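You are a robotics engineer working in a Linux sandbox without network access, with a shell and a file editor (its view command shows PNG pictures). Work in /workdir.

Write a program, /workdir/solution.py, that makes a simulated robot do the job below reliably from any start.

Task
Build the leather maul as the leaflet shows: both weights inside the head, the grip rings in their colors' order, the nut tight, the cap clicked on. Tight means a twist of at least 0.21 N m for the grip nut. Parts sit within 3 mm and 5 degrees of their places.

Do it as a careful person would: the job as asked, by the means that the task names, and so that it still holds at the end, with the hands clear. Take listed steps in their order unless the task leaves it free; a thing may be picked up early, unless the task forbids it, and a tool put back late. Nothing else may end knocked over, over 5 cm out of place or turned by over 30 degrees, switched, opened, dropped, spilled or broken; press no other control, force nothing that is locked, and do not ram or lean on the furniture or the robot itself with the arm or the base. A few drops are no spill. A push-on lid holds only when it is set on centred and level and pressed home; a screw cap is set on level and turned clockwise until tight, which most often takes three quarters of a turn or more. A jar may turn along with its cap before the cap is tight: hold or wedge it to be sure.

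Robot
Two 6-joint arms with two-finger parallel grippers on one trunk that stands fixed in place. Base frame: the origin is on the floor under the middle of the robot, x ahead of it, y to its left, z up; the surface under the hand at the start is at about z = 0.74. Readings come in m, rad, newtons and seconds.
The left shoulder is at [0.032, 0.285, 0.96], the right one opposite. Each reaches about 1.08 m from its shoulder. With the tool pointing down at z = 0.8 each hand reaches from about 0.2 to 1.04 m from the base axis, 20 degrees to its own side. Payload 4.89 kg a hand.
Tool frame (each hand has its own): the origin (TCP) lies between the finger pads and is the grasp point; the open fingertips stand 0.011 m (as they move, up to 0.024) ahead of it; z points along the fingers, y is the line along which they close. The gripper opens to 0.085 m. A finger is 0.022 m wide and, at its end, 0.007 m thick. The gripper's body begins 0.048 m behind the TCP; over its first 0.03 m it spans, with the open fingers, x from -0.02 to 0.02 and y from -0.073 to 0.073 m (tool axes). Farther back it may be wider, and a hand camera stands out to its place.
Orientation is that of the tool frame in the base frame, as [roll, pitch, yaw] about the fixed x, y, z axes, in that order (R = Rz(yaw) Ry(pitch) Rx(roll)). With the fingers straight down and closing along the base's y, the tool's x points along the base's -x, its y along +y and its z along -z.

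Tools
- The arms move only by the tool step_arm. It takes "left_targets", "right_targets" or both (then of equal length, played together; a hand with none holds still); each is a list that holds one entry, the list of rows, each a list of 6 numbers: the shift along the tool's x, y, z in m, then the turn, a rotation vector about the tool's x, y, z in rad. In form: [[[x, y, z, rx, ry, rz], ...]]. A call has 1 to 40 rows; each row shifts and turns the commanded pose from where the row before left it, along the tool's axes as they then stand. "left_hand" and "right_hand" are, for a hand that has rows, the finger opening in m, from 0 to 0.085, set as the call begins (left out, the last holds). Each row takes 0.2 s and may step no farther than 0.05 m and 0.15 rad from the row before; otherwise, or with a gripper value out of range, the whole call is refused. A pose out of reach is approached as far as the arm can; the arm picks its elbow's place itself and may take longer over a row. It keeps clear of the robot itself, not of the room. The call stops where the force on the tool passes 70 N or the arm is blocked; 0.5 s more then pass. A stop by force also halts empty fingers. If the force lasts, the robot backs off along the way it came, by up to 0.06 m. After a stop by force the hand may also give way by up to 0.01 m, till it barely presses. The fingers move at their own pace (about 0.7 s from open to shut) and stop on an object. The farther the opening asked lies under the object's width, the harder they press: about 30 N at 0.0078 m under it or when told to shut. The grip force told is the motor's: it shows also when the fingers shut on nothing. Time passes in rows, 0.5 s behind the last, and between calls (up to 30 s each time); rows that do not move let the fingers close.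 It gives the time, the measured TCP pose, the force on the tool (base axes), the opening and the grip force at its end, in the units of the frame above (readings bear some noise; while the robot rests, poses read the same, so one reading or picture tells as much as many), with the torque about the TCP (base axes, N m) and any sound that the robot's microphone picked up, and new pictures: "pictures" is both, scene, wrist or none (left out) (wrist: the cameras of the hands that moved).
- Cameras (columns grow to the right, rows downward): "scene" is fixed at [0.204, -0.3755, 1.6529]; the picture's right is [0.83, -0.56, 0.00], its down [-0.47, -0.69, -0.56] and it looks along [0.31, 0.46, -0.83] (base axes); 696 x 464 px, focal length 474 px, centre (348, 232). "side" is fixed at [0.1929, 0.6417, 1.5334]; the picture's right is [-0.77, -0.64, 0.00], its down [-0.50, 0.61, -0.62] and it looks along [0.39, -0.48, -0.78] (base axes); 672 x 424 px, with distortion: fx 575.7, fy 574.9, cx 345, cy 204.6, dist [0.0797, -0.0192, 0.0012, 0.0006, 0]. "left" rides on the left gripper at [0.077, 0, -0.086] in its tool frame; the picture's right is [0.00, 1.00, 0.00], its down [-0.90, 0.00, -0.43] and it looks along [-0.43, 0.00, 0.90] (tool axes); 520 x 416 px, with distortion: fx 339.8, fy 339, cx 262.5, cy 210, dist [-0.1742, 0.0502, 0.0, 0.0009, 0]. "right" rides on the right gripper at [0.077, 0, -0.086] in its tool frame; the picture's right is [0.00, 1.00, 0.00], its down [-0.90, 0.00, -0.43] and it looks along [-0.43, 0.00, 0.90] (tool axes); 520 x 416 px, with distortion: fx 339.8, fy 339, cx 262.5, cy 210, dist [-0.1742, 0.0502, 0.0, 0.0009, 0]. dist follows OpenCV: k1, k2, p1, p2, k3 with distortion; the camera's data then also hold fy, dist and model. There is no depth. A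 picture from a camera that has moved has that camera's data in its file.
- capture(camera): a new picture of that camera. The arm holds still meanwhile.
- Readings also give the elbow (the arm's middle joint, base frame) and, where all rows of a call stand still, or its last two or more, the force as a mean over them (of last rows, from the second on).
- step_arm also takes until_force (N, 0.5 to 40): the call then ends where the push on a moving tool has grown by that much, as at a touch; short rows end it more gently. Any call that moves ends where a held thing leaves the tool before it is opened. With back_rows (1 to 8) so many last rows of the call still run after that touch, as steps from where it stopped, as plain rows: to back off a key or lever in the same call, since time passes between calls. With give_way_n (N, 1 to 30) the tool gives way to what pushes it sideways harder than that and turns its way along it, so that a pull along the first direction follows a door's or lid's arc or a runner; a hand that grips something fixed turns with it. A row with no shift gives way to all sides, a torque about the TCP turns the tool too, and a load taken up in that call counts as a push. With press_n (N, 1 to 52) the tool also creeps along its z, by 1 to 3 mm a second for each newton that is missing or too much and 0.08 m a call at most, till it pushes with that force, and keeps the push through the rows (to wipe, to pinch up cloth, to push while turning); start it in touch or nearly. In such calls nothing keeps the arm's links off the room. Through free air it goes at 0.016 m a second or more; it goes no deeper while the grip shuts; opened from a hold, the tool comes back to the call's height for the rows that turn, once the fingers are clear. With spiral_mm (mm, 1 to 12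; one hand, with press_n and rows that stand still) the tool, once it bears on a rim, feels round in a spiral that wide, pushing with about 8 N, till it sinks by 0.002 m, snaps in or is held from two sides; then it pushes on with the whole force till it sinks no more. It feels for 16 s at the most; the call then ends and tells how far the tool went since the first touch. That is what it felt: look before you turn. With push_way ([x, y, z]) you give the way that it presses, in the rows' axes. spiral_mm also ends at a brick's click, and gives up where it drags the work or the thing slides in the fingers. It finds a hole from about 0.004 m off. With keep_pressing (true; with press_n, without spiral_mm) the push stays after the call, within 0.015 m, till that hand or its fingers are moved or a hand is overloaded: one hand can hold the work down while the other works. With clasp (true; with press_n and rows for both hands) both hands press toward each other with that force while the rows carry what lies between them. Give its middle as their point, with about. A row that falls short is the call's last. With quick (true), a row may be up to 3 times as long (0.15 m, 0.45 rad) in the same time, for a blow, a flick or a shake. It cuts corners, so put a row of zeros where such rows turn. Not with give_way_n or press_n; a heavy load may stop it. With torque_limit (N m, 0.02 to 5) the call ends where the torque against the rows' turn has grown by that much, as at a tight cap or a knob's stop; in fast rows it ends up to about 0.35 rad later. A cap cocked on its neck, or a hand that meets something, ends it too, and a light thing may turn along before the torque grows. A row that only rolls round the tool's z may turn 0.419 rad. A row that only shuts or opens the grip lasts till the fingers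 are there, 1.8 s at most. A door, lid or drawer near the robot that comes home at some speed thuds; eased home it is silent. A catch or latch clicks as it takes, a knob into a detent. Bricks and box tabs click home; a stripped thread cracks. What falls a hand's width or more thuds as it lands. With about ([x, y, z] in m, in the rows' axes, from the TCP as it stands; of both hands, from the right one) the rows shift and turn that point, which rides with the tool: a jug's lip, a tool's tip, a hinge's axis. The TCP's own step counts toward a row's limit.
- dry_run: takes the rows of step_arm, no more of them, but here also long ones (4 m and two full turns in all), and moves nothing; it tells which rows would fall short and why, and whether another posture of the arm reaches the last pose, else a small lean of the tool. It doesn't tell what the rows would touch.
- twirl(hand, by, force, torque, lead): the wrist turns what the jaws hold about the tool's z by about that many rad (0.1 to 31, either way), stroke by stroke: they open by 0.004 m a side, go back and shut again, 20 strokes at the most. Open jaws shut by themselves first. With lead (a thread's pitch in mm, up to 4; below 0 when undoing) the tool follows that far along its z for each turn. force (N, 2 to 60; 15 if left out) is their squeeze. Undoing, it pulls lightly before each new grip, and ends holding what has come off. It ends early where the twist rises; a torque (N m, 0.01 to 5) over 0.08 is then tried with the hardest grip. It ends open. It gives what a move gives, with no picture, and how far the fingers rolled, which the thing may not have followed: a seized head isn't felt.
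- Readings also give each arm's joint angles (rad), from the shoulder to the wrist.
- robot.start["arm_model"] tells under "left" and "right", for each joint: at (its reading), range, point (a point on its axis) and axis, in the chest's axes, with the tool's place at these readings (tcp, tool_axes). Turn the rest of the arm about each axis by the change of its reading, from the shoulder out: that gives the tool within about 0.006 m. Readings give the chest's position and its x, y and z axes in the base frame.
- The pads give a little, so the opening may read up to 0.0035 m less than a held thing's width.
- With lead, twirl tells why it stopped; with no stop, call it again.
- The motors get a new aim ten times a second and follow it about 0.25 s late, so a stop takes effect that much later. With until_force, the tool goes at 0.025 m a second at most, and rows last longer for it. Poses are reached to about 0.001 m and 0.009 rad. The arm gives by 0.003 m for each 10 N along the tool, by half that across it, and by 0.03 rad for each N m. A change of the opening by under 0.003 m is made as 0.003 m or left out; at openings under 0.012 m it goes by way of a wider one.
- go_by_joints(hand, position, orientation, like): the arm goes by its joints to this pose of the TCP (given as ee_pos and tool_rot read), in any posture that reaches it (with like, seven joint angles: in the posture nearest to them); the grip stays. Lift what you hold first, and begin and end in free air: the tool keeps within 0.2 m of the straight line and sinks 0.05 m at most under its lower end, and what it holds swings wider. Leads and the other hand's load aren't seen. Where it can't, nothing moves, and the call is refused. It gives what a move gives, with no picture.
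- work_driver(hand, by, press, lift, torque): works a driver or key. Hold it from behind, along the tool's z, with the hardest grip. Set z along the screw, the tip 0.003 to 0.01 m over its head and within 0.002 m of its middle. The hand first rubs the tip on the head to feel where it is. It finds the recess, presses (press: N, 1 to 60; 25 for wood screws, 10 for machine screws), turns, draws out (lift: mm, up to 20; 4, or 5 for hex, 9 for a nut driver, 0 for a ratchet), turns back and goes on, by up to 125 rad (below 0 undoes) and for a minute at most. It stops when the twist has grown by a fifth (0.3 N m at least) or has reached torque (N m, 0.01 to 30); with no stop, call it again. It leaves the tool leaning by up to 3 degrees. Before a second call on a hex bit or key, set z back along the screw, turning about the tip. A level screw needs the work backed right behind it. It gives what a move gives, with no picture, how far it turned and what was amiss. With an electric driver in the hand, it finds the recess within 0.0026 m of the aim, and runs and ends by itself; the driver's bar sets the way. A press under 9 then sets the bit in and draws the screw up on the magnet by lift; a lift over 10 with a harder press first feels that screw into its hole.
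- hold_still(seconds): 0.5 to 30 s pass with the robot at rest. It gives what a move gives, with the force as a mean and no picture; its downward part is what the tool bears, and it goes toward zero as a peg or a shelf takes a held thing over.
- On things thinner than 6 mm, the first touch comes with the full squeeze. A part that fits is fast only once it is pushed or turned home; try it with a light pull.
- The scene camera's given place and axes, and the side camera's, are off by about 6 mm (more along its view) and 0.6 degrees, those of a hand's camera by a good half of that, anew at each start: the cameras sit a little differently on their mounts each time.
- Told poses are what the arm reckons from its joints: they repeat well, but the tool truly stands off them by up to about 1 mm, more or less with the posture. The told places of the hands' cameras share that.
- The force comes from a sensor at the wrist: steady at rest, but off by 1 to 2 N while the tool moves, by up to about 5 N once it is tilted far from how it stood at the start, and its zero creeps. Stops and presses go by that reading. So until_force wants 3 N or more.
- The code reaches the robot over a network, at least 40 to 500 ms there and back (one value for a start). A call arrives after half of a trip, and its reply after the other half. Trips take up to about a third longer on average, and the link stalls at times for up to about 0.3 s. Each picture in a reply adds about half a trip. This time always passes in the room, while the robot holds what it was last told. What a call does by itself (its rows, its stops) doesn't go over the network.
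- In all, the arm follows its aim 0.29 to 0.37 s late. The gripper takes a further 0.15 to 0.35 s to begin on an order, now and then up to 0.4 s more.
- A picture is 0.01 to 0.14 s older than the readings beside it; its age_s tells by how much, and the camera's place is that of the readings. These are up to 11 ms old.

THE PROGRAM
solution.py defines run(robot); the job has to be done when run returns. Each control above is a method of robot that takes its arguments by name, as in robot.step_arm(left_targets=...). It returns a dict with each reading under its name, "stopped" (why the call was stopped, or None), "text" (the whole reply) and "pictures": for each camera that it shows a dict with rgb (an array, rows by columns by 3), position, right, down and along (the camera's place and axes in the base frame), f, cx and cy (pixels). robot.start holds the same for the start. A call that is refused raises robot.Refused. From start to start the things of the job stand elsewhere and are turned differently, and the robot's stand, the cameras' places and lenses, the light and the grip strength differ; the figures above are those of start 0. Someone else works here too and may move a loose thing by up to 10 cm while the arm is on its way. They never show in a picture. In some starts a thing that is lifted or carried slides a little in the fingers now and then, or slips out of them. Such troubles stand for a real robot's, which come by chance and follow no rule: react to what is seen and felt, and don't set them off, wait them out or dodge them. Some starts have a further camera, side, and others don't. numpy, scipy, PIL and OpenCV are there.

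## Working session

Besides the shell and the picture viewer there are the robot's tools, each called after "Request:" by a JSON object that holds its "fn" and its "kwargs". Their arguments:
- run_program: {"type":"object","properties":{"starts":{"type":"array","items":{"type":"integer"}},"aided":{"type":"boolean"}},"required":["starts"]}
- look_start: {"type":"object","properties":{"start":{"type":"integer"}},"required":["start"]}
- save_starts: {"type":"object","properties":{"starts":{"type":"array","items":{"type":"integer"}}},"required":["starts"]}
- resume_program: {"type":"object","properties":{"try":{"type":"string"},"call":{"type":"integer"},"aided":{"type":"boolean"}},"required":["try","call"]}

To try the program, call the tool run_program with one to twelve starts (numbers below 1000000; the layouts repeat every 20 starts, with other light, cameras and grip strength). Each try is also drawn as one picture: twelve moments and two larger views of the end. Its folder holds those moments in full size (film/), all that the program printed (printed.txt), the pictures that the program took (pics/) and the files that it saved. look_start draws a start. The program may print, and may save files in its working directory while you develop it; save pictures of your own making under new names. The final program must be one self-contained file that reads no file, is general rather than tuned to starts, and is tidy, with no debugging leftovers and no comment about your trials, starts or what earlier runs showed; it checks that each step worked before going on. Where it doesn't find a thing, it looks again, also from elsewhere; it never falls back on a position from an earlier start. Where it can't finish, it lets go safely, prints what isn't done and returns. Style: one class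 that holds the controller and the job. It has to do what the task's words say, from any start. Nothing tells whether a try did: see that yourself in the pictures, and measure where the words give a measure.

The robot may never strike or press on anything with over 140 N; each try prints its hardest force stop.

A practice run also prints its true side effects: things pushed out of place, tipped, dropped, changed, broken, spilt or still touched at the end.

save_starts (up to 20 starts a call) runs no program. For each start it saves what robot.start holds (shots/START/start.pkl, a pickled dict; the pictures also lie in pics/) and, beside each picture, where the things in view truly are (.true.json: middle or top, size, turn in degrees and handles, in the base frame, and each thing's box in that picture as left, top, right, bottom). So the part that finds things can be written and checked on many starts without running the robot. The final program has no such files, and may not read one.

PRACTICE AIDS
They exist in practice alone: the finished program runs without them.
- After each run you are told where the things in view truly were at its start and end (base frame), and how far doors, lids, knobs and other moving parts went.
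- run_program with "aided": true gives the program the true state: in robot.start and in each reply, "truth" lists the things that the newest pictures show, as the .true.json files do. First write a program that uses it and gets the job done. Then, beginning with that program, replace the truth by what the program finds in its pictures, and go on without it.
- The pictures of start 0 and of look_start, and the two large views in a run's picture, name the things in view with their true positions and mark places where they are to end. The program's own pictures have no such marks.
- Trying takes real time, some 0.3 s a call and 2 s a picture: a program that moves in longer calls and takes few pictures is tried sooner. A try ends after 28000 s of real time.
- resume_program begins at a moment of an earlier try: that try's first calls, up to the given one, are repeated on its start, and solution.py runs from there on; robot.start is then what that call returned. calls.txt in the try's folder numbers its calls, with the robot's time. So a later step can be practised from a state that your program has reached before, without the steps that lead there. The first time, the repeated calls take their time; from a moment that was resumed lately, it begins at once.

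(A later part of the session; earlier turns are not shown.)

```bash
cd /workdir; cat dev/p3_find.py
```

```text
    # --------------------------------------------------------- finding things

    def find_board(self, views):
        """Lays the board's outline round the largest patch of its colour."""
        step, corner = 0.002, np.array([0.2, -0.8])
        cells = np.moveaxis(np.mgrid[0:500, 0:800], 0, -1) * step + corner
        points = np.dstack([cells, np.full(cells.shape[:2], self.board.top)])
        votes = np.zeros(cells.shape[:2], np.float32)
        for view in views:
            votes += self.sample((2.0 * view.board - view.free).astype(np.float32), self.project(view, points))
        labels, count = ndimage.label(ndimage.binary_opening(votes > 0, iterations=3))
        sizes = np.bincount(labels.ravel(), minlength=2)[1:]
        if sizes.max() * step ** 2 < 0.03:
            raise Trouble("the board is not to be seen")
        patch = cells[labels == np.argmax(sizes) + 1]
        angle = np.radians((cv2.minAreaRect(patch.astype(np.float32))[2] + 45) % 90 - 45)
        axes = np.array([[np.cos(angle), -np.sin(angle)], [np.sin(angle), np.cos(angle)]])
        low, high = np.percentile(patch @ axes, [0.5, 99.5], axis=0)
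        self.board.centre, self.board.axes, self.board.half = axes @ (low + high) / 2, axes, (high - low) / 1.98

    def settled(self, kind, place, axis):
        """A part with its middle over a place, resting on the board or the table."""
        height = self.ground(place)
        if kind == "core" and abs(axis[2]) < 0.5:
            level = np.r_[axis[:2] / np.linalg.norm(axis[:2]), 0.0]
            fall = height + RADIUS[kind] - self.ground(place + HEIGHT[kind] * level) - 0.003
            axis = Rotation.from_rotvec(np.cross(UP, level) * fall / HEIGHT[kind]).apply(level)
        elif 0.3 < abs(axis[2]) < 0.99:
            height = self.board.top - BOARD_THICKNESS
        half = self.middle(self.part(kind, np.zeros(3), axis))
        height = height + abs(half[2]) + RADIUS[kind] * np.hypot(*axis[:2])
        return self.part(kind, np.r_[place[:2], height] - half, axis)

    def odd_axes(self, kind, place):
        """The ways that a part may lie at a place other than upright: on its side, or leaning on the board."""
        count = 36 if kind == "core" else 24
        angles = np.arange(count if kind in ONE_WAY_UP else count // 2) * 2 * np.pi / count
        axes = [np.array([np.cos(angle), np.sin(angle), 0.0]) for angle in angles]
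        if kind == "core":
            return axes
        local = (place[:2] - self.board.centre) @ self.board.axes
        for i in np.flatnonzero(np.abs(np.abs(local) - self.board.half) < 0.07):
            outward = np.r_[self.board.axes[:, i] * np.sign(local[i]), 0.0]
            axes += [np.cos(tilt) * UP + np.sin(tilt) * outward for tilt in np.radians([20, 32, 44, 58])]
        return axes

    def peaks(self, view, kind, odd):
        """Where in a view the outline of a kind fits best, upright or not: (score, pixel, axis) each."""
        key = (SECTIONS[kind], odd)
        if key in view.peaks:
            return view.peaks[key]
        eye, found, rim = self.camera(view)[0], [], 2 * TILE
        edges = np.pad(np.moveaxis(view.edges, 2, 0), ((0, 0), (rim, rim + TILE), (rim, rim + TILE)))
        windows = sliding_window_view(edges, (TILE, TILE), axis=(1, 2))
        corners = np.mgrid[0:view.free.shape[1]:TILE, 0:view.free.shape[0]:TILE].reshape(2, -1).T
        for corner, place in zip(corners, self.unproject(view, corners + TILE / 2, self.board.top + 0.01)):
            plain = np.hypot(*windows[:, corner[1] + rim, corner[0] + rim]).max() < 0.6
            if plain or self.board_margin(place) < -0.3 or self.behind(place) > 0.06:
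                continue
            for axis in self.odd_axes(kind, place) if odd else [UP]:
                part = self.settled(kind, place, axis)
                middle = self.middle(part)
                part.base += (middle[2] - eye[2]) / (place[2] - eye[2]) * (place - eye) + eye - middle
                points, tangents, weights = self.contour(eye, part, 3.0)
                near = (points - part.base) @ part.axis < (0.061 if odd or kind != "core" else 0.02)
                outline = self.traced(view, points[near], tangents[near], weights[near])
                u, v = np.clip(np.round(outline.pixels - TILE / 2 - corner).astype(int), -rim, rim - 1).T
                scores = np.tensordot(self.both_ways(outline).swapaxes(1, 2).astype(np.float32),
                                      windows[:, corner[1] + rim + v, corner[0] + rim + u]).min(axis=0)
                for _ in range(1 if odd else 2):
                    _, score, _, pixel = cv2.minMaxLoc(scores)
                    found.append((score, corner + pixel, axis))
                    cv2.circle(scores, pixel, 15, 0.0, -1)
        view.peaks[key] = sorted((peak for peak in found if peak[0] > 0.25), key=lambda peak: -peak[0])[:60]
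        return view.peaks[key]

    def guesses(self, view, kind, odd, known=()):
        """The likeliest parts of a kind in one view, away from known ones, as (rating, part)."""
        found = []
        for score, pixel, axis in self.peaks(view, kind, odd):
            part = self.settled(kind, self.unproject(view, pixel, self.board.top + 0.01)[0], axis)
            for _ in range(2):
                part = self.settled(kind, self.unproject(view, pixel, self.middle(part)[2])[0], axis)
            if self.behind(part.base) < 0.03 and not any(self.overlap(part, other) for other in known):
                found.append((score * (0.4 + 0.6 * self.colour_fit(view, part)), part))
        found.sort(key=lambda guess: -guess[0])
        return [guess for guess in found[:6] if guess[0] > 0.23]

    def overlap(self, one, other):
        """Whether two parts would have to be in the same place."""
        apart = np.linalg.norm((self.middle(one) - self.middle(other))[:2])
        return apart < 0.55 * (RADIUS[one.kind] + RADIUS[other.kind])

    def polish(self, views, part, others=(), span=0.005):
        """A loose part laid onto the edges in views, within what its way of resting allows."""
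        shares = [self.outline(view, [part], others).share for view in views]
        if max(shares) < 0.3:
            return part
        best = views[int(np.argmax(np.round(shares, 1) + 1e-3 * np.arange(len(views))))]
        views = [view for view, share in zip(views, shares) if share > 0.3]
        freedoms = [np.r_[0.003 * way, 0, 0, 0] for way in (AHEAD, LEFT)]
        if part.kind == "core" and part.axis[2] < 0.5:
            turned = [self.moved([part], np.r_[0, 0, 0, angle * UP], self.middle(part))[0]
                      for angle in np.radians(np.arange(-8, 8.1, 0.5))]
            part = max(turned, key=lambda core: self.rating(views, core, others) or 0.0)
            span += FOOT_HEIGHT
        if abs(part.axis[2]) < 0.99:
            hinge = np.cross(UP, part.axis) / np.hypot(*part.axis[:2])
            leaning = abs(part.axis[2]) > 0.3
            freedoms += [np.r_[0, 0, 0, 0.1 * UP], np.r_[0, 0, 0, (0.1 if leaning else 0.01) * hinge],
                         np.r_[(0.001 if leaning else 0.0003) * UP, 0, 0, 0]]
        parts = self.slide(best, [part], self.grid(AHEAD, LEFT, span, 0.001), others)
        return self.refine(views, parts, freedoms, others)[0]

    def candidates(self, views, kind, odd):
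        """Where views may show a kind apart from the known parts, either way up: (rating, part) each."""
        known, tried = self.bodies(), []
        guesses = [guess for view in views for way in {False, odd} for guess in self.guesses(view, kind, way, known)]
        for _, part in sorted(guesses, key=lambda guess: -guess[0]):
            if len(tried) < 10 and not any(np.linalg.norm(part.base - other.base) < 0.006
                                           and part.axis @ other.axis > 0.99 for other in tried):
                tried.append(part)
        if kind in ONE_WAY_UP and kind != "core":
            tried += [self.settled(kind, self.middle(part), -part.axis) for part in tried]
        parts = [self.polish(views, part, known) for part in tried]
        return [(self.rating(views, part, known) or 0.0, part) for part in parts]

    def take_stock(self, views, wanted):
        """Finds wanted kinds in views, upright ones first; gives back the kinds that it did not find."""
        wanted = list(wanted)
        for odd in (False, True):
            rated = [pair for kind in sorted(set(wanted)) for pair in self.candidates(views, kind, odd)]
            for rating, part in sorted(rated, key=lambda pair: -pair[0]):
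                doubtful = not odd and abs(self.board_margin(part.base)) < 0.008
                enough = 0.39 if odd or part.kind == "core" else 0.52
                if (rating > enough and not doubtful and part.kind in wanted
                        and not any(self.overlap(part, other) for other in self.bodies())):
                    part.rating = rating
                    wanted.remove(part.kind)
                    self.enter(part)
        return wanted

    def enter(self, part):
        if part.kind == "core":
            self.core = part
        else:
            self.parts.append(part)

    def bodies(self, but=None):
        """All parts whose places are known, but one."""
        return [part for part in (*self.parts, *self.maul()) if part is not but]

    def maul(self, more=0):
        """The core and the parts on it, with so many more of the next ones."""
        if self.core is None:
            return []
        return [self.core, *(self.seated(index) for index in range(self.built + more))]

    def seat(self, index):
        """How high over the core's underside the part with this index in the order belongs."""
        if ORDER[index] == "cap":
            return HEIGHT["core"] - CAP_DEPTH
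        if ORDER[index] == "nut":
            return self.nut_height
        below = [kind for kind in ORDER[:index] if kind != "weight" or index < 2]
        return FOOT_HEIGHT + sum(HEIGHT[kind] for kind in below)

    def seated(self, index):
        return self.part(ORDER[index], self.on_rod(self.seat(index)))

    def in_tool(self, part, place, axes):
        """A part as it lies in a tool's frame."""
        return self.part(part.kind, (part.base - place) @ axes, part.axis @ axes)

    def in_base(self, held, place, axes):
        """Where a held part is when the tool has this place and these axes."""
        return self.part(held.kind, place + axes @ held.base, axes @ held.axis)

    def fit_held(self, view, held):
        """How a held part lies between the pads by a view, and how well it fits there."""
        x, y, z = view.tool[1].T
        freedoms = [np.r_[0.002 * x, 0, 0, 0], np.r_[0.0005 * y, 0, 0, 0], np.r_[0.002 * z, 0, 0, 0],
                    np.r_[0, 0, 0, 0.02 * y]]
        part, fits = self.in_base(held, *view.tool), []
        for turn, span, doubt in ((0.0, 0.0, 0.0), (0.0, 0.009, 0.04), (-0.2, 0.006, 0.2), (0.2, 0.006, 0.2)):
            guess = self.moved([part], np.r_[0, 0, 0, turn * y], self.middle(part))
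            if span:
                guess = self.slide(view, guess, self.grid(x, z, span, 0.0006))
            guess = self.refine([view], guess, freedoms, spans=(4, 3, 2, 2, 1.5))
            fits.append((self.score(view, guess) - doubt, guess[0]))
        score, part = max(fits, key=lambda fit: fit[0])
        return self.in_tool(part, *view.tool), score

    def fit_maul(self, view, others=(), more=0):
        """Lays the maul onto a view's edges, where it stood or round about; tells whether it is there."""
        others = [*self.parts, *others]
        for span, step, enough in ((0.004, 0.001, 0.35), (0.12, 0.0025, 0.45)):
            parts = self.slide(view, self.maul(more), self.grid(AHEAD, LEFT, span, step), others)
            parts = self.refine([view], parts, [np.r_[0.002 * way, 0, 0, 0] for way in (AHEAD, LEFT)], others)
            if self.score(view, parts, others) > enough:
                self.core.base = parts[0].base
                return True
        return False

    def score(self, view, parts, others=()):
        """How well a view's edges agree with parts where they are; 0 if too little of them is in sight."""
        outline = self.outline(view, parts, others)
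        return self.agreement(view, outline, outline.pixels) if outline.share > 0.15 else 0.0

    def height_on_rod(self, view, kind, low, high):
        """The height on the rod, between two, at which a view shows a part's top best, and how well."""
        start = max(low, FOOT_HEIGHT)
        outline = self.outline(view, [self.part(kind, self.on_rod(start))], [self.core])
        top = outline.points[:, 2] > self.on_rod(start + 0.6 * HEIGHT[kind])[2]
        outline.pattern *= top[:, None] * outline.weights.sum() / (outline.weights[top].sum() + 1e-9)
        heights = np.arange(low, high, 0.0004)
        points = outline.points + (heights - start)[:, None, None] * UP
        scores = self.agreement(view, outline, self.project(view, points))
        return heights[np.argmax(scores)], scores.max()

    def on_rod(self, height):
        return self.core.base + height * self.core.axis

    # ----------------------------------------------------------- calibration

    def note_sighting(self, view, part, seen):
        """Notes where a view shows the top of a part that stands on the board."""
        if seen.axis[2] > 0.999 and seen.kind != "core" and self.board_margin(seen.base) > 0.008:
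            pixel = self.project(view, seen.base + HEIGHT[seen.kind] * UP)
            self.sightings.append(SimpleNamespace(view=view, part=part, pixel=pixel))

    def first_sightings(self, views):
        """Notes the plainly upright parts in each view, and which of them are the same."""
        same = []
        for view in views:
            rated = []
            for kind in sorted(set(ORDER)):
                for _, part in self.guesses(view, kind, False)[:3]:
                    part = self.polish([view], part)
                    if self.outline(view, [part]).share > 0.9:
                        rated.append((self.rating([view], part), part))
            taken = []
            for rating, part in sorted(rated, key=lambda pair: -pair[0]):
                if rating > 0.52 and not any(self.overlap(part, other) for other in taken):
                    taken.append(part)
                    same.append(next((other for other in same if other.kind == part.kind
                                      and self.overlap(part, other)), part))
                    self.note_sighting(view, same[-1], part)

    def calibrate(self, hand):
        """Finds how a hand's camera sits on its mount: all its sightings of a part have to meet."""
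        groups = {}
        for sighting in self.sightings:
            if sighting.view.hand == hand:
                groups.setdefault(id(sighting.view), []).append(sighting)
        sightings = [sighting for group in groups.values() for sighting in group]
        same = np.array([[one.part is other.part for other in sightings] for one in sightings], float)
        heights = [np.array([self.board.top + HEIGHT[one.part.kind] for one in group]) for group in groups.values()]
        noise = np.array([0.0001 + 0.0006 * (one.view.place[2] - self.board.top) for one in sightings])

        def misses(values):
            self.mount[hand] = (0.004 * values[:3], Rotation.from_rotvec(0.007 * values[3:]).as_matrix())
            if not sightings:
                return values
            places = np.vstack([self.unproject(group[0].view, [one.pixel for one in group], z)[:, :2]
                                for group, z in zip(groups.values(), heights)])
            means = (same / noise ** 2) @ places / (same @ noise ** -2)[:, None]
            return np.r_[((places - means) / noise[:, None]).ravel(), values]

        start = least_squares(misses, np.zeros(6), loss="soft_l1", diff_step=None).x
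        misses(least_squares(misses, start, loss="cauchy", f_scale=2.0).x)
```

```bash
cd /workdir; cat dev/p6_job.py
```

```text
    # -------------------------------------------------------------- handling

    def here(self, hand):
        return self.pose(hand), self.joints(hand)

    def go(self, hand, way, opening=None):
        """Moves through free air, all the way and with what the hand holds."""
        stopped = self.move(hand, way, opening)
        self.check_hold(hand)
        if stopped:
            raise Trouble(f"the {hand} hand was stopped on its way")

    def descend(self, hand, way, opening=None):
        """Moves through a way whose last leg goes down among the things, and feels along that leg."""
        self.go(hand, way[:-1], opening)
        met = self.feel(hand, way[-1:], force=8)
        self.check_hold(hand)
        if met:
            raise Trouble(f"the {hand} hand met something on its way down")

    def check_hold(self, hand):
        """Makes sure that a hand still has its part."""
        held = self.held.get(hand)
        if held is None:
            return
        if self.opening(hand) < self.width(held.kind) - 0.005 or "left the tool" in self.state["text"]:
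            del self.held[hand]
            self.lost_near = self.pose(hand)[:3]
            self.set_opening(hand, self.width(held.kind) + PLAY)
            raise Trouble(f"the {held.kind} slipped out of the fingers")

    def pick(self, part, hand, way):
        """Takes a loose part, looking at it from just above and again between the fingers."""
        pose, width = way[-1], self.width(part.kind)
        opening = width + (0.035 if part.kind == "core" else PLAY)
        self.descend(hand, [*way[:-1], self.shifted(pose, 0.06 * UP)], opening)
        for clearance in (0.03, 0.0):
            view = self.look(hand)
            if not self.review(view, part):
                raise Trouble(f"the {part.kind} is no longer where it was")
            self.calibrate(hand)
            seen = self.polish([view], part, self.bodies(part), span=0.002)
            pose = self.grasp(seen, *pose[3:])
            if self.feel(hand, [self.shifted(pose, clearance * UP), pose], force=8):
                self.lost_near = part.base
                raise Trouble(f"the fingers met something beside the {part.kind}")
        self.set_opening(hand, 0.0)
        self.forget(part)
        if abs(self.opening(hand) - width + 0.0007) > 0.0035:
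            self.set_opening(hand, max(opening, self.opening(hand) + 0.006))
            self.lost_near = part.base
            raise Trouble(f"the fingers did not shut on the {part.kind}")
        self.held[hand] = self.as_held(seen, *self.tool(hand))

    def release(self, hand):
        """Opens the fingers just clear of the held part; gives back the part where it then is."""
        part = self.in_base(self.held.pop(hand), *self.tool(hand))
        self.set_opening(hand, self.width(part.kind) + PLAY)
        return part

    def set_down(self, hand):
        """Puts a held part on a free spot of the board, or else straight down."""
        way = self.plan_set_down(hand, self.held[hand], self.obstacles(), self.here(hand))
        if way:
            self.descend(hand, [*way[:-1], self.shifted(way[-1], 0.015 * UP)])
        self.feel(hand, [self.at_height(self.pose(hand), way[-1][2] - 0.004 if way else TABLE_HEIGHT)])
        self.check_hold(hand)
        part = self.release(hand)
        axis = UP if part.axis[2] > 0.7 else np.r_[part.axis[:2], 0.0] / np.hypot(*part.axis[:2])
        self.enter(self.settled(part.kind, self.middle(part), axis))
        self.rise(hand)

    def relocate(self, parts):
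        """Moves the first of some parts that can be taken to a free spot, and stands it up there."""
        for part in parts:
            leans = (0, 15, 30, -15, 45) if part.axis[2] > 0.99 else (20, 0, 35, -20, -35, 45, -45, 55)
            plan = self.plan_pick(part, leans, self.plan_stand_up) or self.plan_pick(part, leans, self.plan_set_down)
            if plan:
                self.pick(part, *plan)
                self.set_down(plan[0])
                return
        self.forget(parts[0])
        self.lost_near = parts[0].base
        raise Trouble(f"no hand can take the {parts[0].kind}")

    def let_go(self):
        """Puts down what the hands hold and takes them up."""
        for hand in HANDS:
            for _ in range(2):
                with suppress(Trouble):
                    if hand in self.held:
                        self.set_down(hand)
                    self.rise(hand)
            self.held.pop(hand, None)

    # --------------------------------------------------------------- the job

    def aim(self, hand):
        """Takes the held part over the rod's tip and measures both; gives the yaw and the height to let go at."""
        for _ in range(3):
            plan = self.plan_thread(hand, self.held[hand], self.obstacles(), self.here(hand))
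            if plan is None:
                break
            self.go(hand, plan[0])
            view, stood = self.look(hand), self.core.base
            self.check_hold(hand)
            held, score = self.fit_held(view, self.held[hand])
            if score < 0.3:
                raise Trouble(f"the {held.kind} lies askew in the fingers")
            self.held[hand] = held
            if not self.fit_maul(view, [self.in_base(held, *view.tool)]):
                self.set_down(hand)
                self.find_maul()
                raise Trouble("the maul was not to be seen under the hand")
            if np.linalg.norm(self.core.base - stood) < 0.008:
                return plan[0][-1], plan[1]
        raise Trouble(f"the {ORDER[self.built]} could not be brought to the rod")

    def lower(self, hand, yaw, height, aside=0.0):
        """Lowers the held part along the rod toward a height; gives the height at which it met something, or None."""
        held, off = self.held[hand], aside * np.r_[np.cos(yaw), np.sin(yaw), 0.0]
        heights = [HEIGHT["core"] + 0.005, height - (0.004 if height < self.seat(self.built) + 0.001 else 0.0)]
        poses = [self.holding(held, self.on_rod(z) + off, yaw) for z in heights]
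        met = self.feel(hand, [pose for pose in poses if pose[2] < self.pose(hand)[2]])
        self.check_hold(hand)
        return self.in_base(held, *self.tool(hand)).base[2] - self.core.base[2] if met else None

    def rod_in_sight(self, hand):
        """Whether the maul is still under the hand that has lowered a part onto it."""
        view = self.look(hand)
        others = [self.in_base(self.held[hand], *view.tool)]
        parts = self.slide(view, self.maul(), self.grid(AHEAD, LEFT, 0.003, 0.0005), others)
        return self.score(view, parts, others) > 0.25

    def thread(self, hand):
        """Puts the held part on the rod, as far down as the hand can take it; gives the look pose."""
        kind = self.held[hand].kind
        for tries, aside in enumerate((0.0, 0.0, 0.001, -0.001, 0.0)):
            look, height = self.aim(hand)
            self.go(hand, [self.holding(self.held[hand], self.on_rod(HEIGHT["core"] + z), look[3])
                           for z in (0.03, 0.012)])
            met = self.lower(hand, look[3], height, aside)
            if met is None:
                if self.rod_in_sight(hand):
                    return look
            elif met < max(height + 0.004, HEIGHT["core"] - (0.015 if tries else 0.1)):
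                return look
        raise Trouble(f"the {kind} does not go on the rod")

    def seat_part(self, hand, look):
        """Lets the threaded part go and sees that it reaches its seat; takes it further down if it hangs."""
        kind, seat = ORDER[self.built], self.seat(self.built)
        for _ in range(3):
            self.release(hand)
            self.rise(hand)
            self.go(hand, [look])
            view = self.look(hand)
            self.fit_maul(view, more=1)
            height, score = self.height_on_rod(view, kind, seat - 0.004, HEIGHT["core"] + 0.002)
            if score < 0.3:
                self.lost_near = self.core.base
                raise Trouble(f"the {kind} is not to be seen on the rod")
            if height < seat + 0.007 or score < 0.5:
                return
            part = self.part(kind, self.on_rod(height))
            pose = self.grasp(part, *look[3:])
            self.go(hand, [self.at_height(pose, max(look[2], pose[2] + 0.03))])
            self.feel(hand, [pose], force=8)
            self.set_opening(hand, 0.0)
            self.held[hand] = self.as_held(part, *self.tool(hand))
            self.lower(hand, look[3], max(seat, height - 0.03))
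        raise Trouble(f"the {kind} hangs on the rod above its seat")

    def click_on(self, hand):
        """Presses the held cap home on the rod's tip, till it snaps or holds against a light pull."""
        heard = self.state["text"]
        for force in (16, 24, 32):
            self.command(hand, np.zeros((6, 6)), press_n=force)
            if re.search("snap|click", heard + self.state["text"]):
                return
        if not self.feel(hand, [self.shifted(self.pose(hand), 0.006 * UP)]):
            raise Trouble("the cap does not click on")
        self.command(hand, np.zeros((6, 6)), press_n=16)

    def add_next(self):
        """One go at the next part: puts it on, or else moves it or a neighbour to where a hand can take it."""
        kind = ORDER[self.built]
        parts = sorted((part for part in self.parts if part.kind == kind), key=lambda part: -part.axis[2])
        leans = (53,) if kind in HEAVY else (0,) if kind == "cap" else (0, 15, -15, 53, 30)
        for part in parts:
            plan = part.axis[2] > 0.99 and self.plan_pick(part, leans, self.plan_thread)
            if plan:
                self.pick(part, *plan)
                look = self.thread(plan[0])
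                if kind == "cap":
                    self.click_on(plan[0])
                self.seat_part(plan[0], look)
                self.built += 1
                return
        beside = [part for part in self.parts if np.linalg.norm(part.base - parts[0].base) < 0.09]
        self.relocate(parts + sorted(beside, key=lambda part: np.linalg.norm(part.base - parts[0].base))[1:])

    def tighten(self):
        """Screws the nut down and tight while the other hand holds the maul by its foot."""
        self.find_maul()
        plan = self.plan_hold()
        if plan is None:
            raise Trouble("the hands can't both get at the maul")
        turner, way = plan
        holder = self.other(turner)
        self.descend(holder, way[:-1], HOLD_OPENING)
        try:
            if self.feel(holder, way[-1:], force=6):
                raise Trouble("the hand that is to hold the maul met something")
            self.set_opening(holder, 0.0)
            if abs(self.opening(holder) - 2 * RADIUS["core"]) > 0.004:
                raise Trouble("the fingers did not shut on the maul's foot")
            self.screw(turner)
        finally:
            self.set_opening(turner, self.width("nut") + PLAY)
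            self.park(turner)
            self.set_opening(holder, HOLD_OPENING)
            self.move(holder, way[-2:-1])

    def measure_nut(self, hand):
        """Takes a hand up over the nut and sees how high on the rod that stands."""
        self.set_opening(hand, self.width("nut") + PLAY)
        self.rise(hand)
        self.go(hand, [self.at_height(self.nut_grasp(), self.safe_height())])
        view = self.look(hand)
        found = self.fit_maul(view, more=-1)
        height, score = self.height_on_rod(view, "nut", THREAD_END - 0.004, HEIGHT["core"])
        if not found or score < 0.4:
            raise Trouble("the nut is not to be seen under the hand")
        self.nut_height = height

    def twirl(self, hand):
        """Gives the nut two turns at most; tells the twist that it resisted with, or 0 if it ran free."""
        try:
            self.call(self.robot.twirl, hand=hand, by=4 * np.pi, force=15, torque=NUT_TORQUE, lead=THREAD_LEAD_MM)
        except Trouble:
            return 0.0
        if "rose to the torque" in self.state["text"]:
            return NUT_TORQUE
        slipped = re.search(r"at about ([\d.]+) N m", self.state["text"])
        return float(slipped.group(1)) if slipped else 0.0

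    def screw(self, hand):
        """Turns the nut till it is seen down on the pommel disc and has resisted with enough twist."""
        self.measure_nut(hand)
        for _ in range(8):
            pose = self.nut_grasp()
            if self.feel(hand, [pose], force=6):
                raise Trouble("the fingers met something beside the nut")
            twist = self.twirl(hand)
            self.measure_nut(hand)
            if twist >= LEAST_TWIST and self.nut_height < THREAD_END + 0.0025:
                self.tight = True
                return
        raise Trouble("the nut does not come tight")

    def needed(self):
        """What the next step needs and whose place isn't known, or None."""
        if self.core is None:
            return "core"
        return None if any(part.kind == ORDER[self.built] for part in self.parts) else ORDER[self.built]

    def take_step(self):
        """Looks for whatever is lost, then has one go at what comes next."""
        if self.lost_near is not None or self.needed():
            self.search()
        if self.needed():
            raise Trouble(f"the {self.needed()} is not to be found")
        if self.core.axis[2] < 0.99:
            self.relocate([self.core])
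        elif ORDER[self.built] == "cap" and not self.tight:
            self.tighten()
        else:
            self.add_next()

    def assemble(self):
        """Takes step after step, each a few times at most, with free hands after whatever goes wrong."""
        tries, reasons = Counter(), {}
        while self.built < len(ORDER):
            stage = (self.built, self.tight)
            tries[stage] += 1
            if tries[stage] > ATTEMPTS:
                raise Trouble(reasons.get(stage, f"no hand can take the {ORDER[self.built]} to the rod"))
            try:
                self.take_step()
            except Trouble as trouble:
                reasons[stage] = str(trouble)
                self.let_go()

    def build(self):
        """Does the whole job and takes the hands clear; where it can't, it says what is left."""
        try:
            self.survey()
            self.assemble()
        except Trouble as trouble:
            left = [*ORDER[self.built:], *([] if self.tight else ["tightening the nut"])]
            print(f"Not finished: {trouble}. Still to do: {', '.join(left)}.")
        for hand in HANDS:
            with suppress(Trouble):
                self.park(hand)


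def run(robot):
    MaulBuilder(robot).build()
```

```bash
cd /workdir; cat dev/p1_motion.py
```

```text
    # ------------------------------------------------------------------ arms

    @staticmethod
    def axes(pose):
        """The tool's axes, as columns, for a pose."""
        turn = Rotation.from_euler("yz", [pose[4], pose[3]]).as_matrix()
        return turn * [-1.0, 1.0, -1.0]

    @staticmethod
    def shifted(pose, by):
        """The pose moved by a vector."""
        return np.r_[pose[:3] + by, pose[3:]]

    @staticmethod
    def at_height(pose, z):
        return np.r_[pose[:2], z, pose[3:]]

    def tool(self, hand):
        """The measured place and axes of a tool."""
        turn = Rotation.from_euler("xyz", self.state[hand + "_tool_rot"]).as_matrix()
        return np.array(self.state[hand + "_ee_pos"], float), turn

    def pose(self, hand):
        """The measured pose; the joints tell how many whole turns its yaw has made."""
        place, turn = self.tool(hand)
        model = self.robot.start["arm_model"][hand]
        about = (np.arctan2(-model["tool_axes"][1][0], model["tool_axes"][1][1])
                 + (self.joints(hand) - model["at"]) @ np.array(model["axis"])[:, 2])
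        yaw = np.arctan2(-turn[0, 1], turn[1, 1])
        yaw += 2 * np.pi * np.round((about - yaw) / (2 * np.pi))
        return np.r_[place, yaw, np.arctan2(turn[2, 0], -turn[2, 2])]

    def opening(self, hand):
        return self.state[hand + "_opening"]

    @staticmethod
    def between(poses, step, turn):
        """Poses along the legs of a way, no farther apart than step and turn."""
        out = []
        for a, b in zip(poses, poses[1:]):
            need = max(np.linalg.norm(b[:3] - a[:3]) / step, np.linalg.norm(b[3:] - a[3:]) / turn)
            count = int(np.ceil(need - 1e-6))
            out += [a + (b - a) * (i + 1) / count for i in range(count)]
        return out

    def call(self, control, **arguments):
        """Works one of the robot's controls and tells why it stopped, or None. A refusal leaves fresh readings."""
        try:
            self.state = control(**arguments)
        except self.robot.Refused as refusal:
            self.state = self.robot.hold_still(seconds=0.5)
            raise Trouble(str(refusal)) from refusal
        return self.state["stopped"]

    def command(self, hand, rows, opening=None, **options):
        """One call of step_arm; tells why it stopped, or None."""
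        options[hand + "_targets"] = [[[float(v) for v in row] for row in rows]]
        if opening is not None:
            options[hand + "_hand"] = float(np.clip(opening, 0.0, MAX_OPENING))
        return self.call(self.robot.step_arm, **options)

    def move(self, hand, way, opening=None, step=0.045, **options):
        """Moves through the poses of a way; tells why it stopped short, or None."""
        place, axes = self.tool(hand)
        rows = []
        for pose in self.between([self.pose(hand), *way], step, 0.13):
            goal = self.axes(pose)
            rows.append(np.r_[axes.T @ (pose[:3] - place), Rotation.from_matrix(axes.T @ goal).as_rotvec()])
            place, axes = pose[:3], goal
        for first in range(0, len(rows), 40):
            stopped = self.command(hand, rows[first:first + 40], opening, **options)
            if stopped:
                return stopped
        return None

    def feel(self, hand, way, force=4.0):
        """Moves slowly through a way till the hand meets something; tells whether it did."""
        return bool(self.move(hand, way, step=0.005, until_force=force))

    def set_opening(self, hand, opening):
        self.command(hand, np.zeros((2, 6)), opening)

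    def chain(self, hand, joints):
        """Joint points, joint axes, tool place and tool axes of an arm, in the base frame."""
        model = self.robot.start["arm_model"][hand]
        turn = np.array(self.robot.start["chest axes"]).T
        shift = np.array(self.robot.start["chest position"])
        turns = Rotation.from_rotvec(np.array(model["axis"]) * (joints - model["at"])[:, None]).as_matrix()
        points, directions = [], []
        for point, axis, own in zip(np.array(model["point"]), np.array(model["axis"]), turns):
            points.append(turn @ point + shift)
            directions.append(turn @ axis)
            turn = turn @ own
            shift = points[-1] - turn @ point
        return (np.array(points), np.array(directions), turn @ model["tcp"] + shift,
                turn @ np.array(model["tool_axes"]).T)

    def joints(self, hand):
        return np.array(self.state[hand + "_joint angles"], float)

    def solve(self, hand, pose, joints, spare=0.2):
        """Joint angles for a pose, found from nearby ones; None if elbow or wrist lack so many rad to spare."""
        goal = self.axes(pose)
        for _ in range(12):
            points, directions, place, axes = self.chain(hand, joints)
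            miss = np.r_[pose[:3] - place, Rotation.from_matrix(goal @ axes.T).as_rotvec()]
            if np.abs(miss).max() < 5e-4:
                break
            jacobian = np.vstack([np.cross(directions, place - points).T, directions.T])
            change = jacobian.T @ np.linalg.solve(jacobian @ jacobian.T + 1e-6 * np.eye(6), miss)
            joints = joints + change * min(1.0, 0.4 / np.abs(change).max())
        else:
            return None
        low, high = np.array(self.robot.start["arm_model"][hand]["range"]).T
        inside = np.all(((joints > low + spare / 3) & (joints < high - spare / 3)) | (low == high))
        return joints if inside and min(joints[3], np.sin(joints[5])) > spare else None

    # ------------------------------------------------------------- clearance

    @staticmethod
    def reach(opening):
        """How far the fingertips stand ahead of the TCP."""
        return np.interp(opening, [0.010, 0.022, 0.035, 0.045, 0.056, 0.071, 0.085],
                         [0.0246, 0.024, 0.023, 0.0217, 0.0196, 0.0162, 0.011])

    def hand_boxes(self, opening):
        """The hand as boxes in the tool frame: low corners, high corners. The two pads come first."""
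        half, tip = opening / 2, self.reach(opening)
        fingers = [((-0.011, half, tip - 0.0375), (0.011, half + 0.008, tip)),
                   ((-0.014, half - 0.002, tip - 0.052), (0.014, half + 0.030, tip - 0.031)),
                   ((-0.019, min(half, 0.5 * half + 0.006), -0.085), (0.019, 0.058 + 0.36 * half, tip - 0.05))]
        boxes = []
        for low, high in fingers:
            boxes += [(low, high), ((low[0], -high[1], low[2]), (high[0], -low[1], high[2]))]
        boxes += [((-0.020, -0.045, -0.100), (0.020, 0.045, -0.048)),
                  ((-0.035, -0.035, -0.140), (0.035, 0.035, -0.098)),
                  ((-0.057, -0.017, -0.118), (-0.030, 0.017, -0.079)),
                  ((0.035, -0.007, -0.125), (0.070, 0.007, -0.098)),
                  ((0.064, -0.014, -0.115), (0.093, 0.014, -0.080)),
                  ((0.090, -0.014, -0.110), (0.102, 0.014, -0.090))]
        boxes = np.array(boxes)
        return boxes[:, 0], boxes[:, 1]

    def arm_balls(self, hand, pose, joints):
        """Balls (x, y, z, radius) that cover the wrist and, given joint angles, the arm."""
        along = self.axes(pose)[:, 2]
        links = [(pose[:3] - 0.135 * along, pose[:3] - 0.275 * along, 0.043)]
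        if joints is not None:
            points = self.chain(hand, joints)[0]
            wrist, inward = pose[:3] - 0.242 * along, points[5] - points[4]
            links += [(wrist, points[5] + 0.2 * (points[5] - wrist), 0.045),
                      (points[5], points[4] - 0.2 * inward, 0.047),
                      (points[4], points[3], 0.052)]
        balls = []
        for a, b, radius in links:
            count = int(np.linalg.norm(b - a) / 0.025) + 2
            balls.append(np.c_[np.linspace(a, b, count), np.full(count, radius)])
        return np.vstack(balls)

    @staticmethod
    def across(axis):
        """Two unit vectors square to an axis (or to each of many) and to each other."""
        first = np.cross(axis, np.where(np.abs(axis[..., :1]) < 0.8, [1.0, 0.0, 0.0], [0.0, 1.0, 0.0]))
        first /= np.linalg.norm(first, axis=-1, keepdims=True)
        return first, np.cross(axis, first)

    def part_points(self, part):
        """Points and balls (x, y, z, radius) over a part's surface."""
        radius, height = RADIUS[part.kind], FOOT_HEIGHT if part.kind == "core" else HEIGHT[part.kind]
        u, v = self.across(part.axis)
        angles = np.linspace(0, 2 * np.pi, int(radius / 0.001), endpoint=False)
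        circle = np.outer(np.cos(angles), u) + np.outer(np.sin(angles), v)
        rings = [(radius, h) for h in np.linspace(0, height, int(height / 0.01) + 2)]
        points = np.vstack([part.base + r * circle + h * part.axis
                            for r, h in [*rings, (radius / 2, 0), (radius / 2, height)]])
        rod = np.arange(HEIGHT[part.kind] - ROD_RADIUS, height, -0.004)
        return np.vstack([np.c_[points, np.zeros(len(points))],
                          np.c_[part.base + np.outer(rod, part.axis), np.full(len(rod), ROD_RADIUS)]])

    def obstacles(self, but=None):
        """Points and balls over all known parts but one."""
        return np.vstack([np.zeros((0, 4)), *[self.part_points(part) for part in self.bodies(but)]])

    def board_margin(self, points):
        """How far inside the board's outline points lie; below 0 outside."""
        local = (np.asarray(points)[..., :2] - self.board.centre) @ self.board.axes
        return np.min(self.board.half - np.abs(local), axis=-1)

    def ground(self, points, slack=0.0):
        """The height of the board or the table under points."""
        return np.where(self.board_margin(points) > -slack, self.board.top, self.board.top - BOARD_THICKNESS)

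    def behind(self, points):
        """How far points lie behind the board's far edge."""
        return (points[..., :2] - self.board.centre) @ self.board.axes[:, 0] - self.board.half[0]

    def back_margin(self, points):
        """How far points stay in front of the leaflet, which leans back behind the board, and the wall."""
        behind = self.behind(points)
        height = np.maximum(points[..., 2] - self.board.top, 0.0)
        return np.minimum(np.sin(LEAFLET_LEAN) * height - np.cos(LEAFLET_LEAN) * behind, WALL_BEHIND - behind)

    def gap(self, hand, pose, opening, obstacles, joints=None, load=None):
        """The room that the hand, its load and, given joint angles, the arm have to spare."""
        axes = self.axes(pose)
        low, high = self.hand_boxes(opening)
        corners = np.where(BOX_CORNERS, high[:, None], low[:, None]) @ axes.T + pose[:3]
        balls = self.arm_balls(hand, pose, joints)
        rest = corners[2:].reshape(-1, 3)
        gaps = [np.min(rest[:, 2] - self.ground(rest, 0.02)) + 0.004,
                np.min(balls[:, 2] - balls[:, 3]) - self.board.top - 0.005]
        if load is not None:
            balls = np.vstack([balls, np.c_[load[:, :3] @ axes.T + pose[:3], load[:, 3]]])
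        gaps += [np.min(self.back_margin(corners)), np.min(self.back_margin(balls[:, :3]) - balls[:, 3]) - 0.005]
        near = obstacles[np.linalg.norm(obstacles[:, :3] - pose[:3] + 0.05 * axes[:, 2], axis=1) < 0.17]
        if len(near):
            local = ((near[:, :3] - pose[:3]) @ axes)[:, None]
            outside = np.linalg.norm(np.maximum(np.maximum(low - local, local - high), 0.0), axis=2)
            spare = (outside - near[:, 3:]).min(axis=0)
            gaps += [2 * spare[:2].min(), spare[2:].min()]
        others = obstacles[obstacles[:, 2] > np.min(balls[:, 2] - balls[:, 3]) - 0.03]
        if len(others):
            gaps.append(np.min(cdist(balls[:, :3], others[:, :3]) - balls[:, 3:] - others[:, 3]) - 0.004)
        if joints is not None:
            other = self.other(hand)
            there = self.pose(other)
            theirs = np.vstack([self.arm_balls(other, there, self.joints(other)), self.hand_balls(there)])
            ours = np.vstack([balls, self.hand_balls(pose)])
            gaps.append(np.min(cdist(ours[:, :3], theirs[:, :3]) - ours[:, 3:] - theirs[:, 3]) - 0.01)
        return min(gaps)

    def pad_height(self, pose, opening):
        """How high over the board or the table the pads stay while they shut from an opening to 0.014 less."""
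        points = np.array([(x, side * y, self.reach(width) - back) for width in (opening, opening - 0.014)
                           for y in (width / 2, width / 2 + 0.008) for side in (-1, 1)
                           for x in np.linspace(-0.011, 0.011, 7) for back in (0.0, 0.007, 0.015)])
        points = points @ self.axes(pose).T + pose[:3]
        return np.min(points[:, 2] - self.ground(points, 0.002))

    def hand_balls(self, pose):
        return np.c_[HAND_BALLS[:, :3] @ self.axes(pose).T + pose[:3], HAND_BALLS[:, 3]]

    @staticmethod
    def other(hand):
        return HANDS[1 - HANDS.index(hand)]

    def way_gap(self, hand, way, opening, obstacles, load=None, start=None):
        """The least room along a way and the joint angles at its end; (-1, None) if the arm can't follow.

        A way may begin nearer the arm's limits than it goes on, so that a hand can leave where it was sent.
        """
        first, joints = start or (self.pose(hand), self.joints(hand))
        least = 1.0
        for count, pose in enumerate(self.between([first, *way], 0.02, 0.12)):
            joints = self.solve(hand, pose, joints, min(0.2 + 0.03 * count, 0.33))
            if joints is None:
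                return -1.0, None
            least = min(least, self.gap(hand, pose, opening, obstacles, joints, load))
            if least < 0:
                return least, None
        return least, joints

    def safe_height(self):
        """A height of the TCP at which a hand passes over the rod."""
        return self.board.top + HEIGHT["core"] + 0.055

    def route(self, hand, goal, opening, obstacles, load=None, start=None):
        """A clear way to a pose, over the rod's height: the way and the joint angles at its end, or None."""
        first, joints = start or (self.pose(hand), self.joints(hand))
        hangs = 0.0 if load is None else -np.min(load[:, :3] @ self.axes(goal)[2]) - 0.025
        height = max(self.safe_height() + max(hangs, 0.0), goal[2])
        rise, over = self.at_height(first, max(height, first[2])), self.at_height(goal, height)
        for pose in self.between([first, rise], 0.04, 0.12):
            joints = self.solve(hand, pose, joints)
            if joints is None:
                return None
        middle = np.r_[(rise[:4] + over[:4]) / 2, 0.0]
        for way in ([over, goal], [middle, over, goal]):
            least, end = self.way_gap(hand, way, opening, obstacles, load, (rise, joints))
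            if least >= MIN_GAP:
                return [rise, *way], end
        return None

    def rise(self, hand):
        """Takes a hand straight up over the rod's height."""
        here = self.pose(hand)
        if here[2] < self.safe_height() - 0.003:
            self.move(hand, [self.at_height(here, self.safe_height())])

    def park(self, hand):
        """Takes a hand up and out to its own side."""
        goal = np.array([0.50, 0.47 * SIDE[hand], self.safe_height() + 0.04, 0.0, 0.0])
        if np.linalg.norm(self.pose(hand) - goal) > 0.03:
            self.rise(hand)
            self.move(hand, [goal])
```

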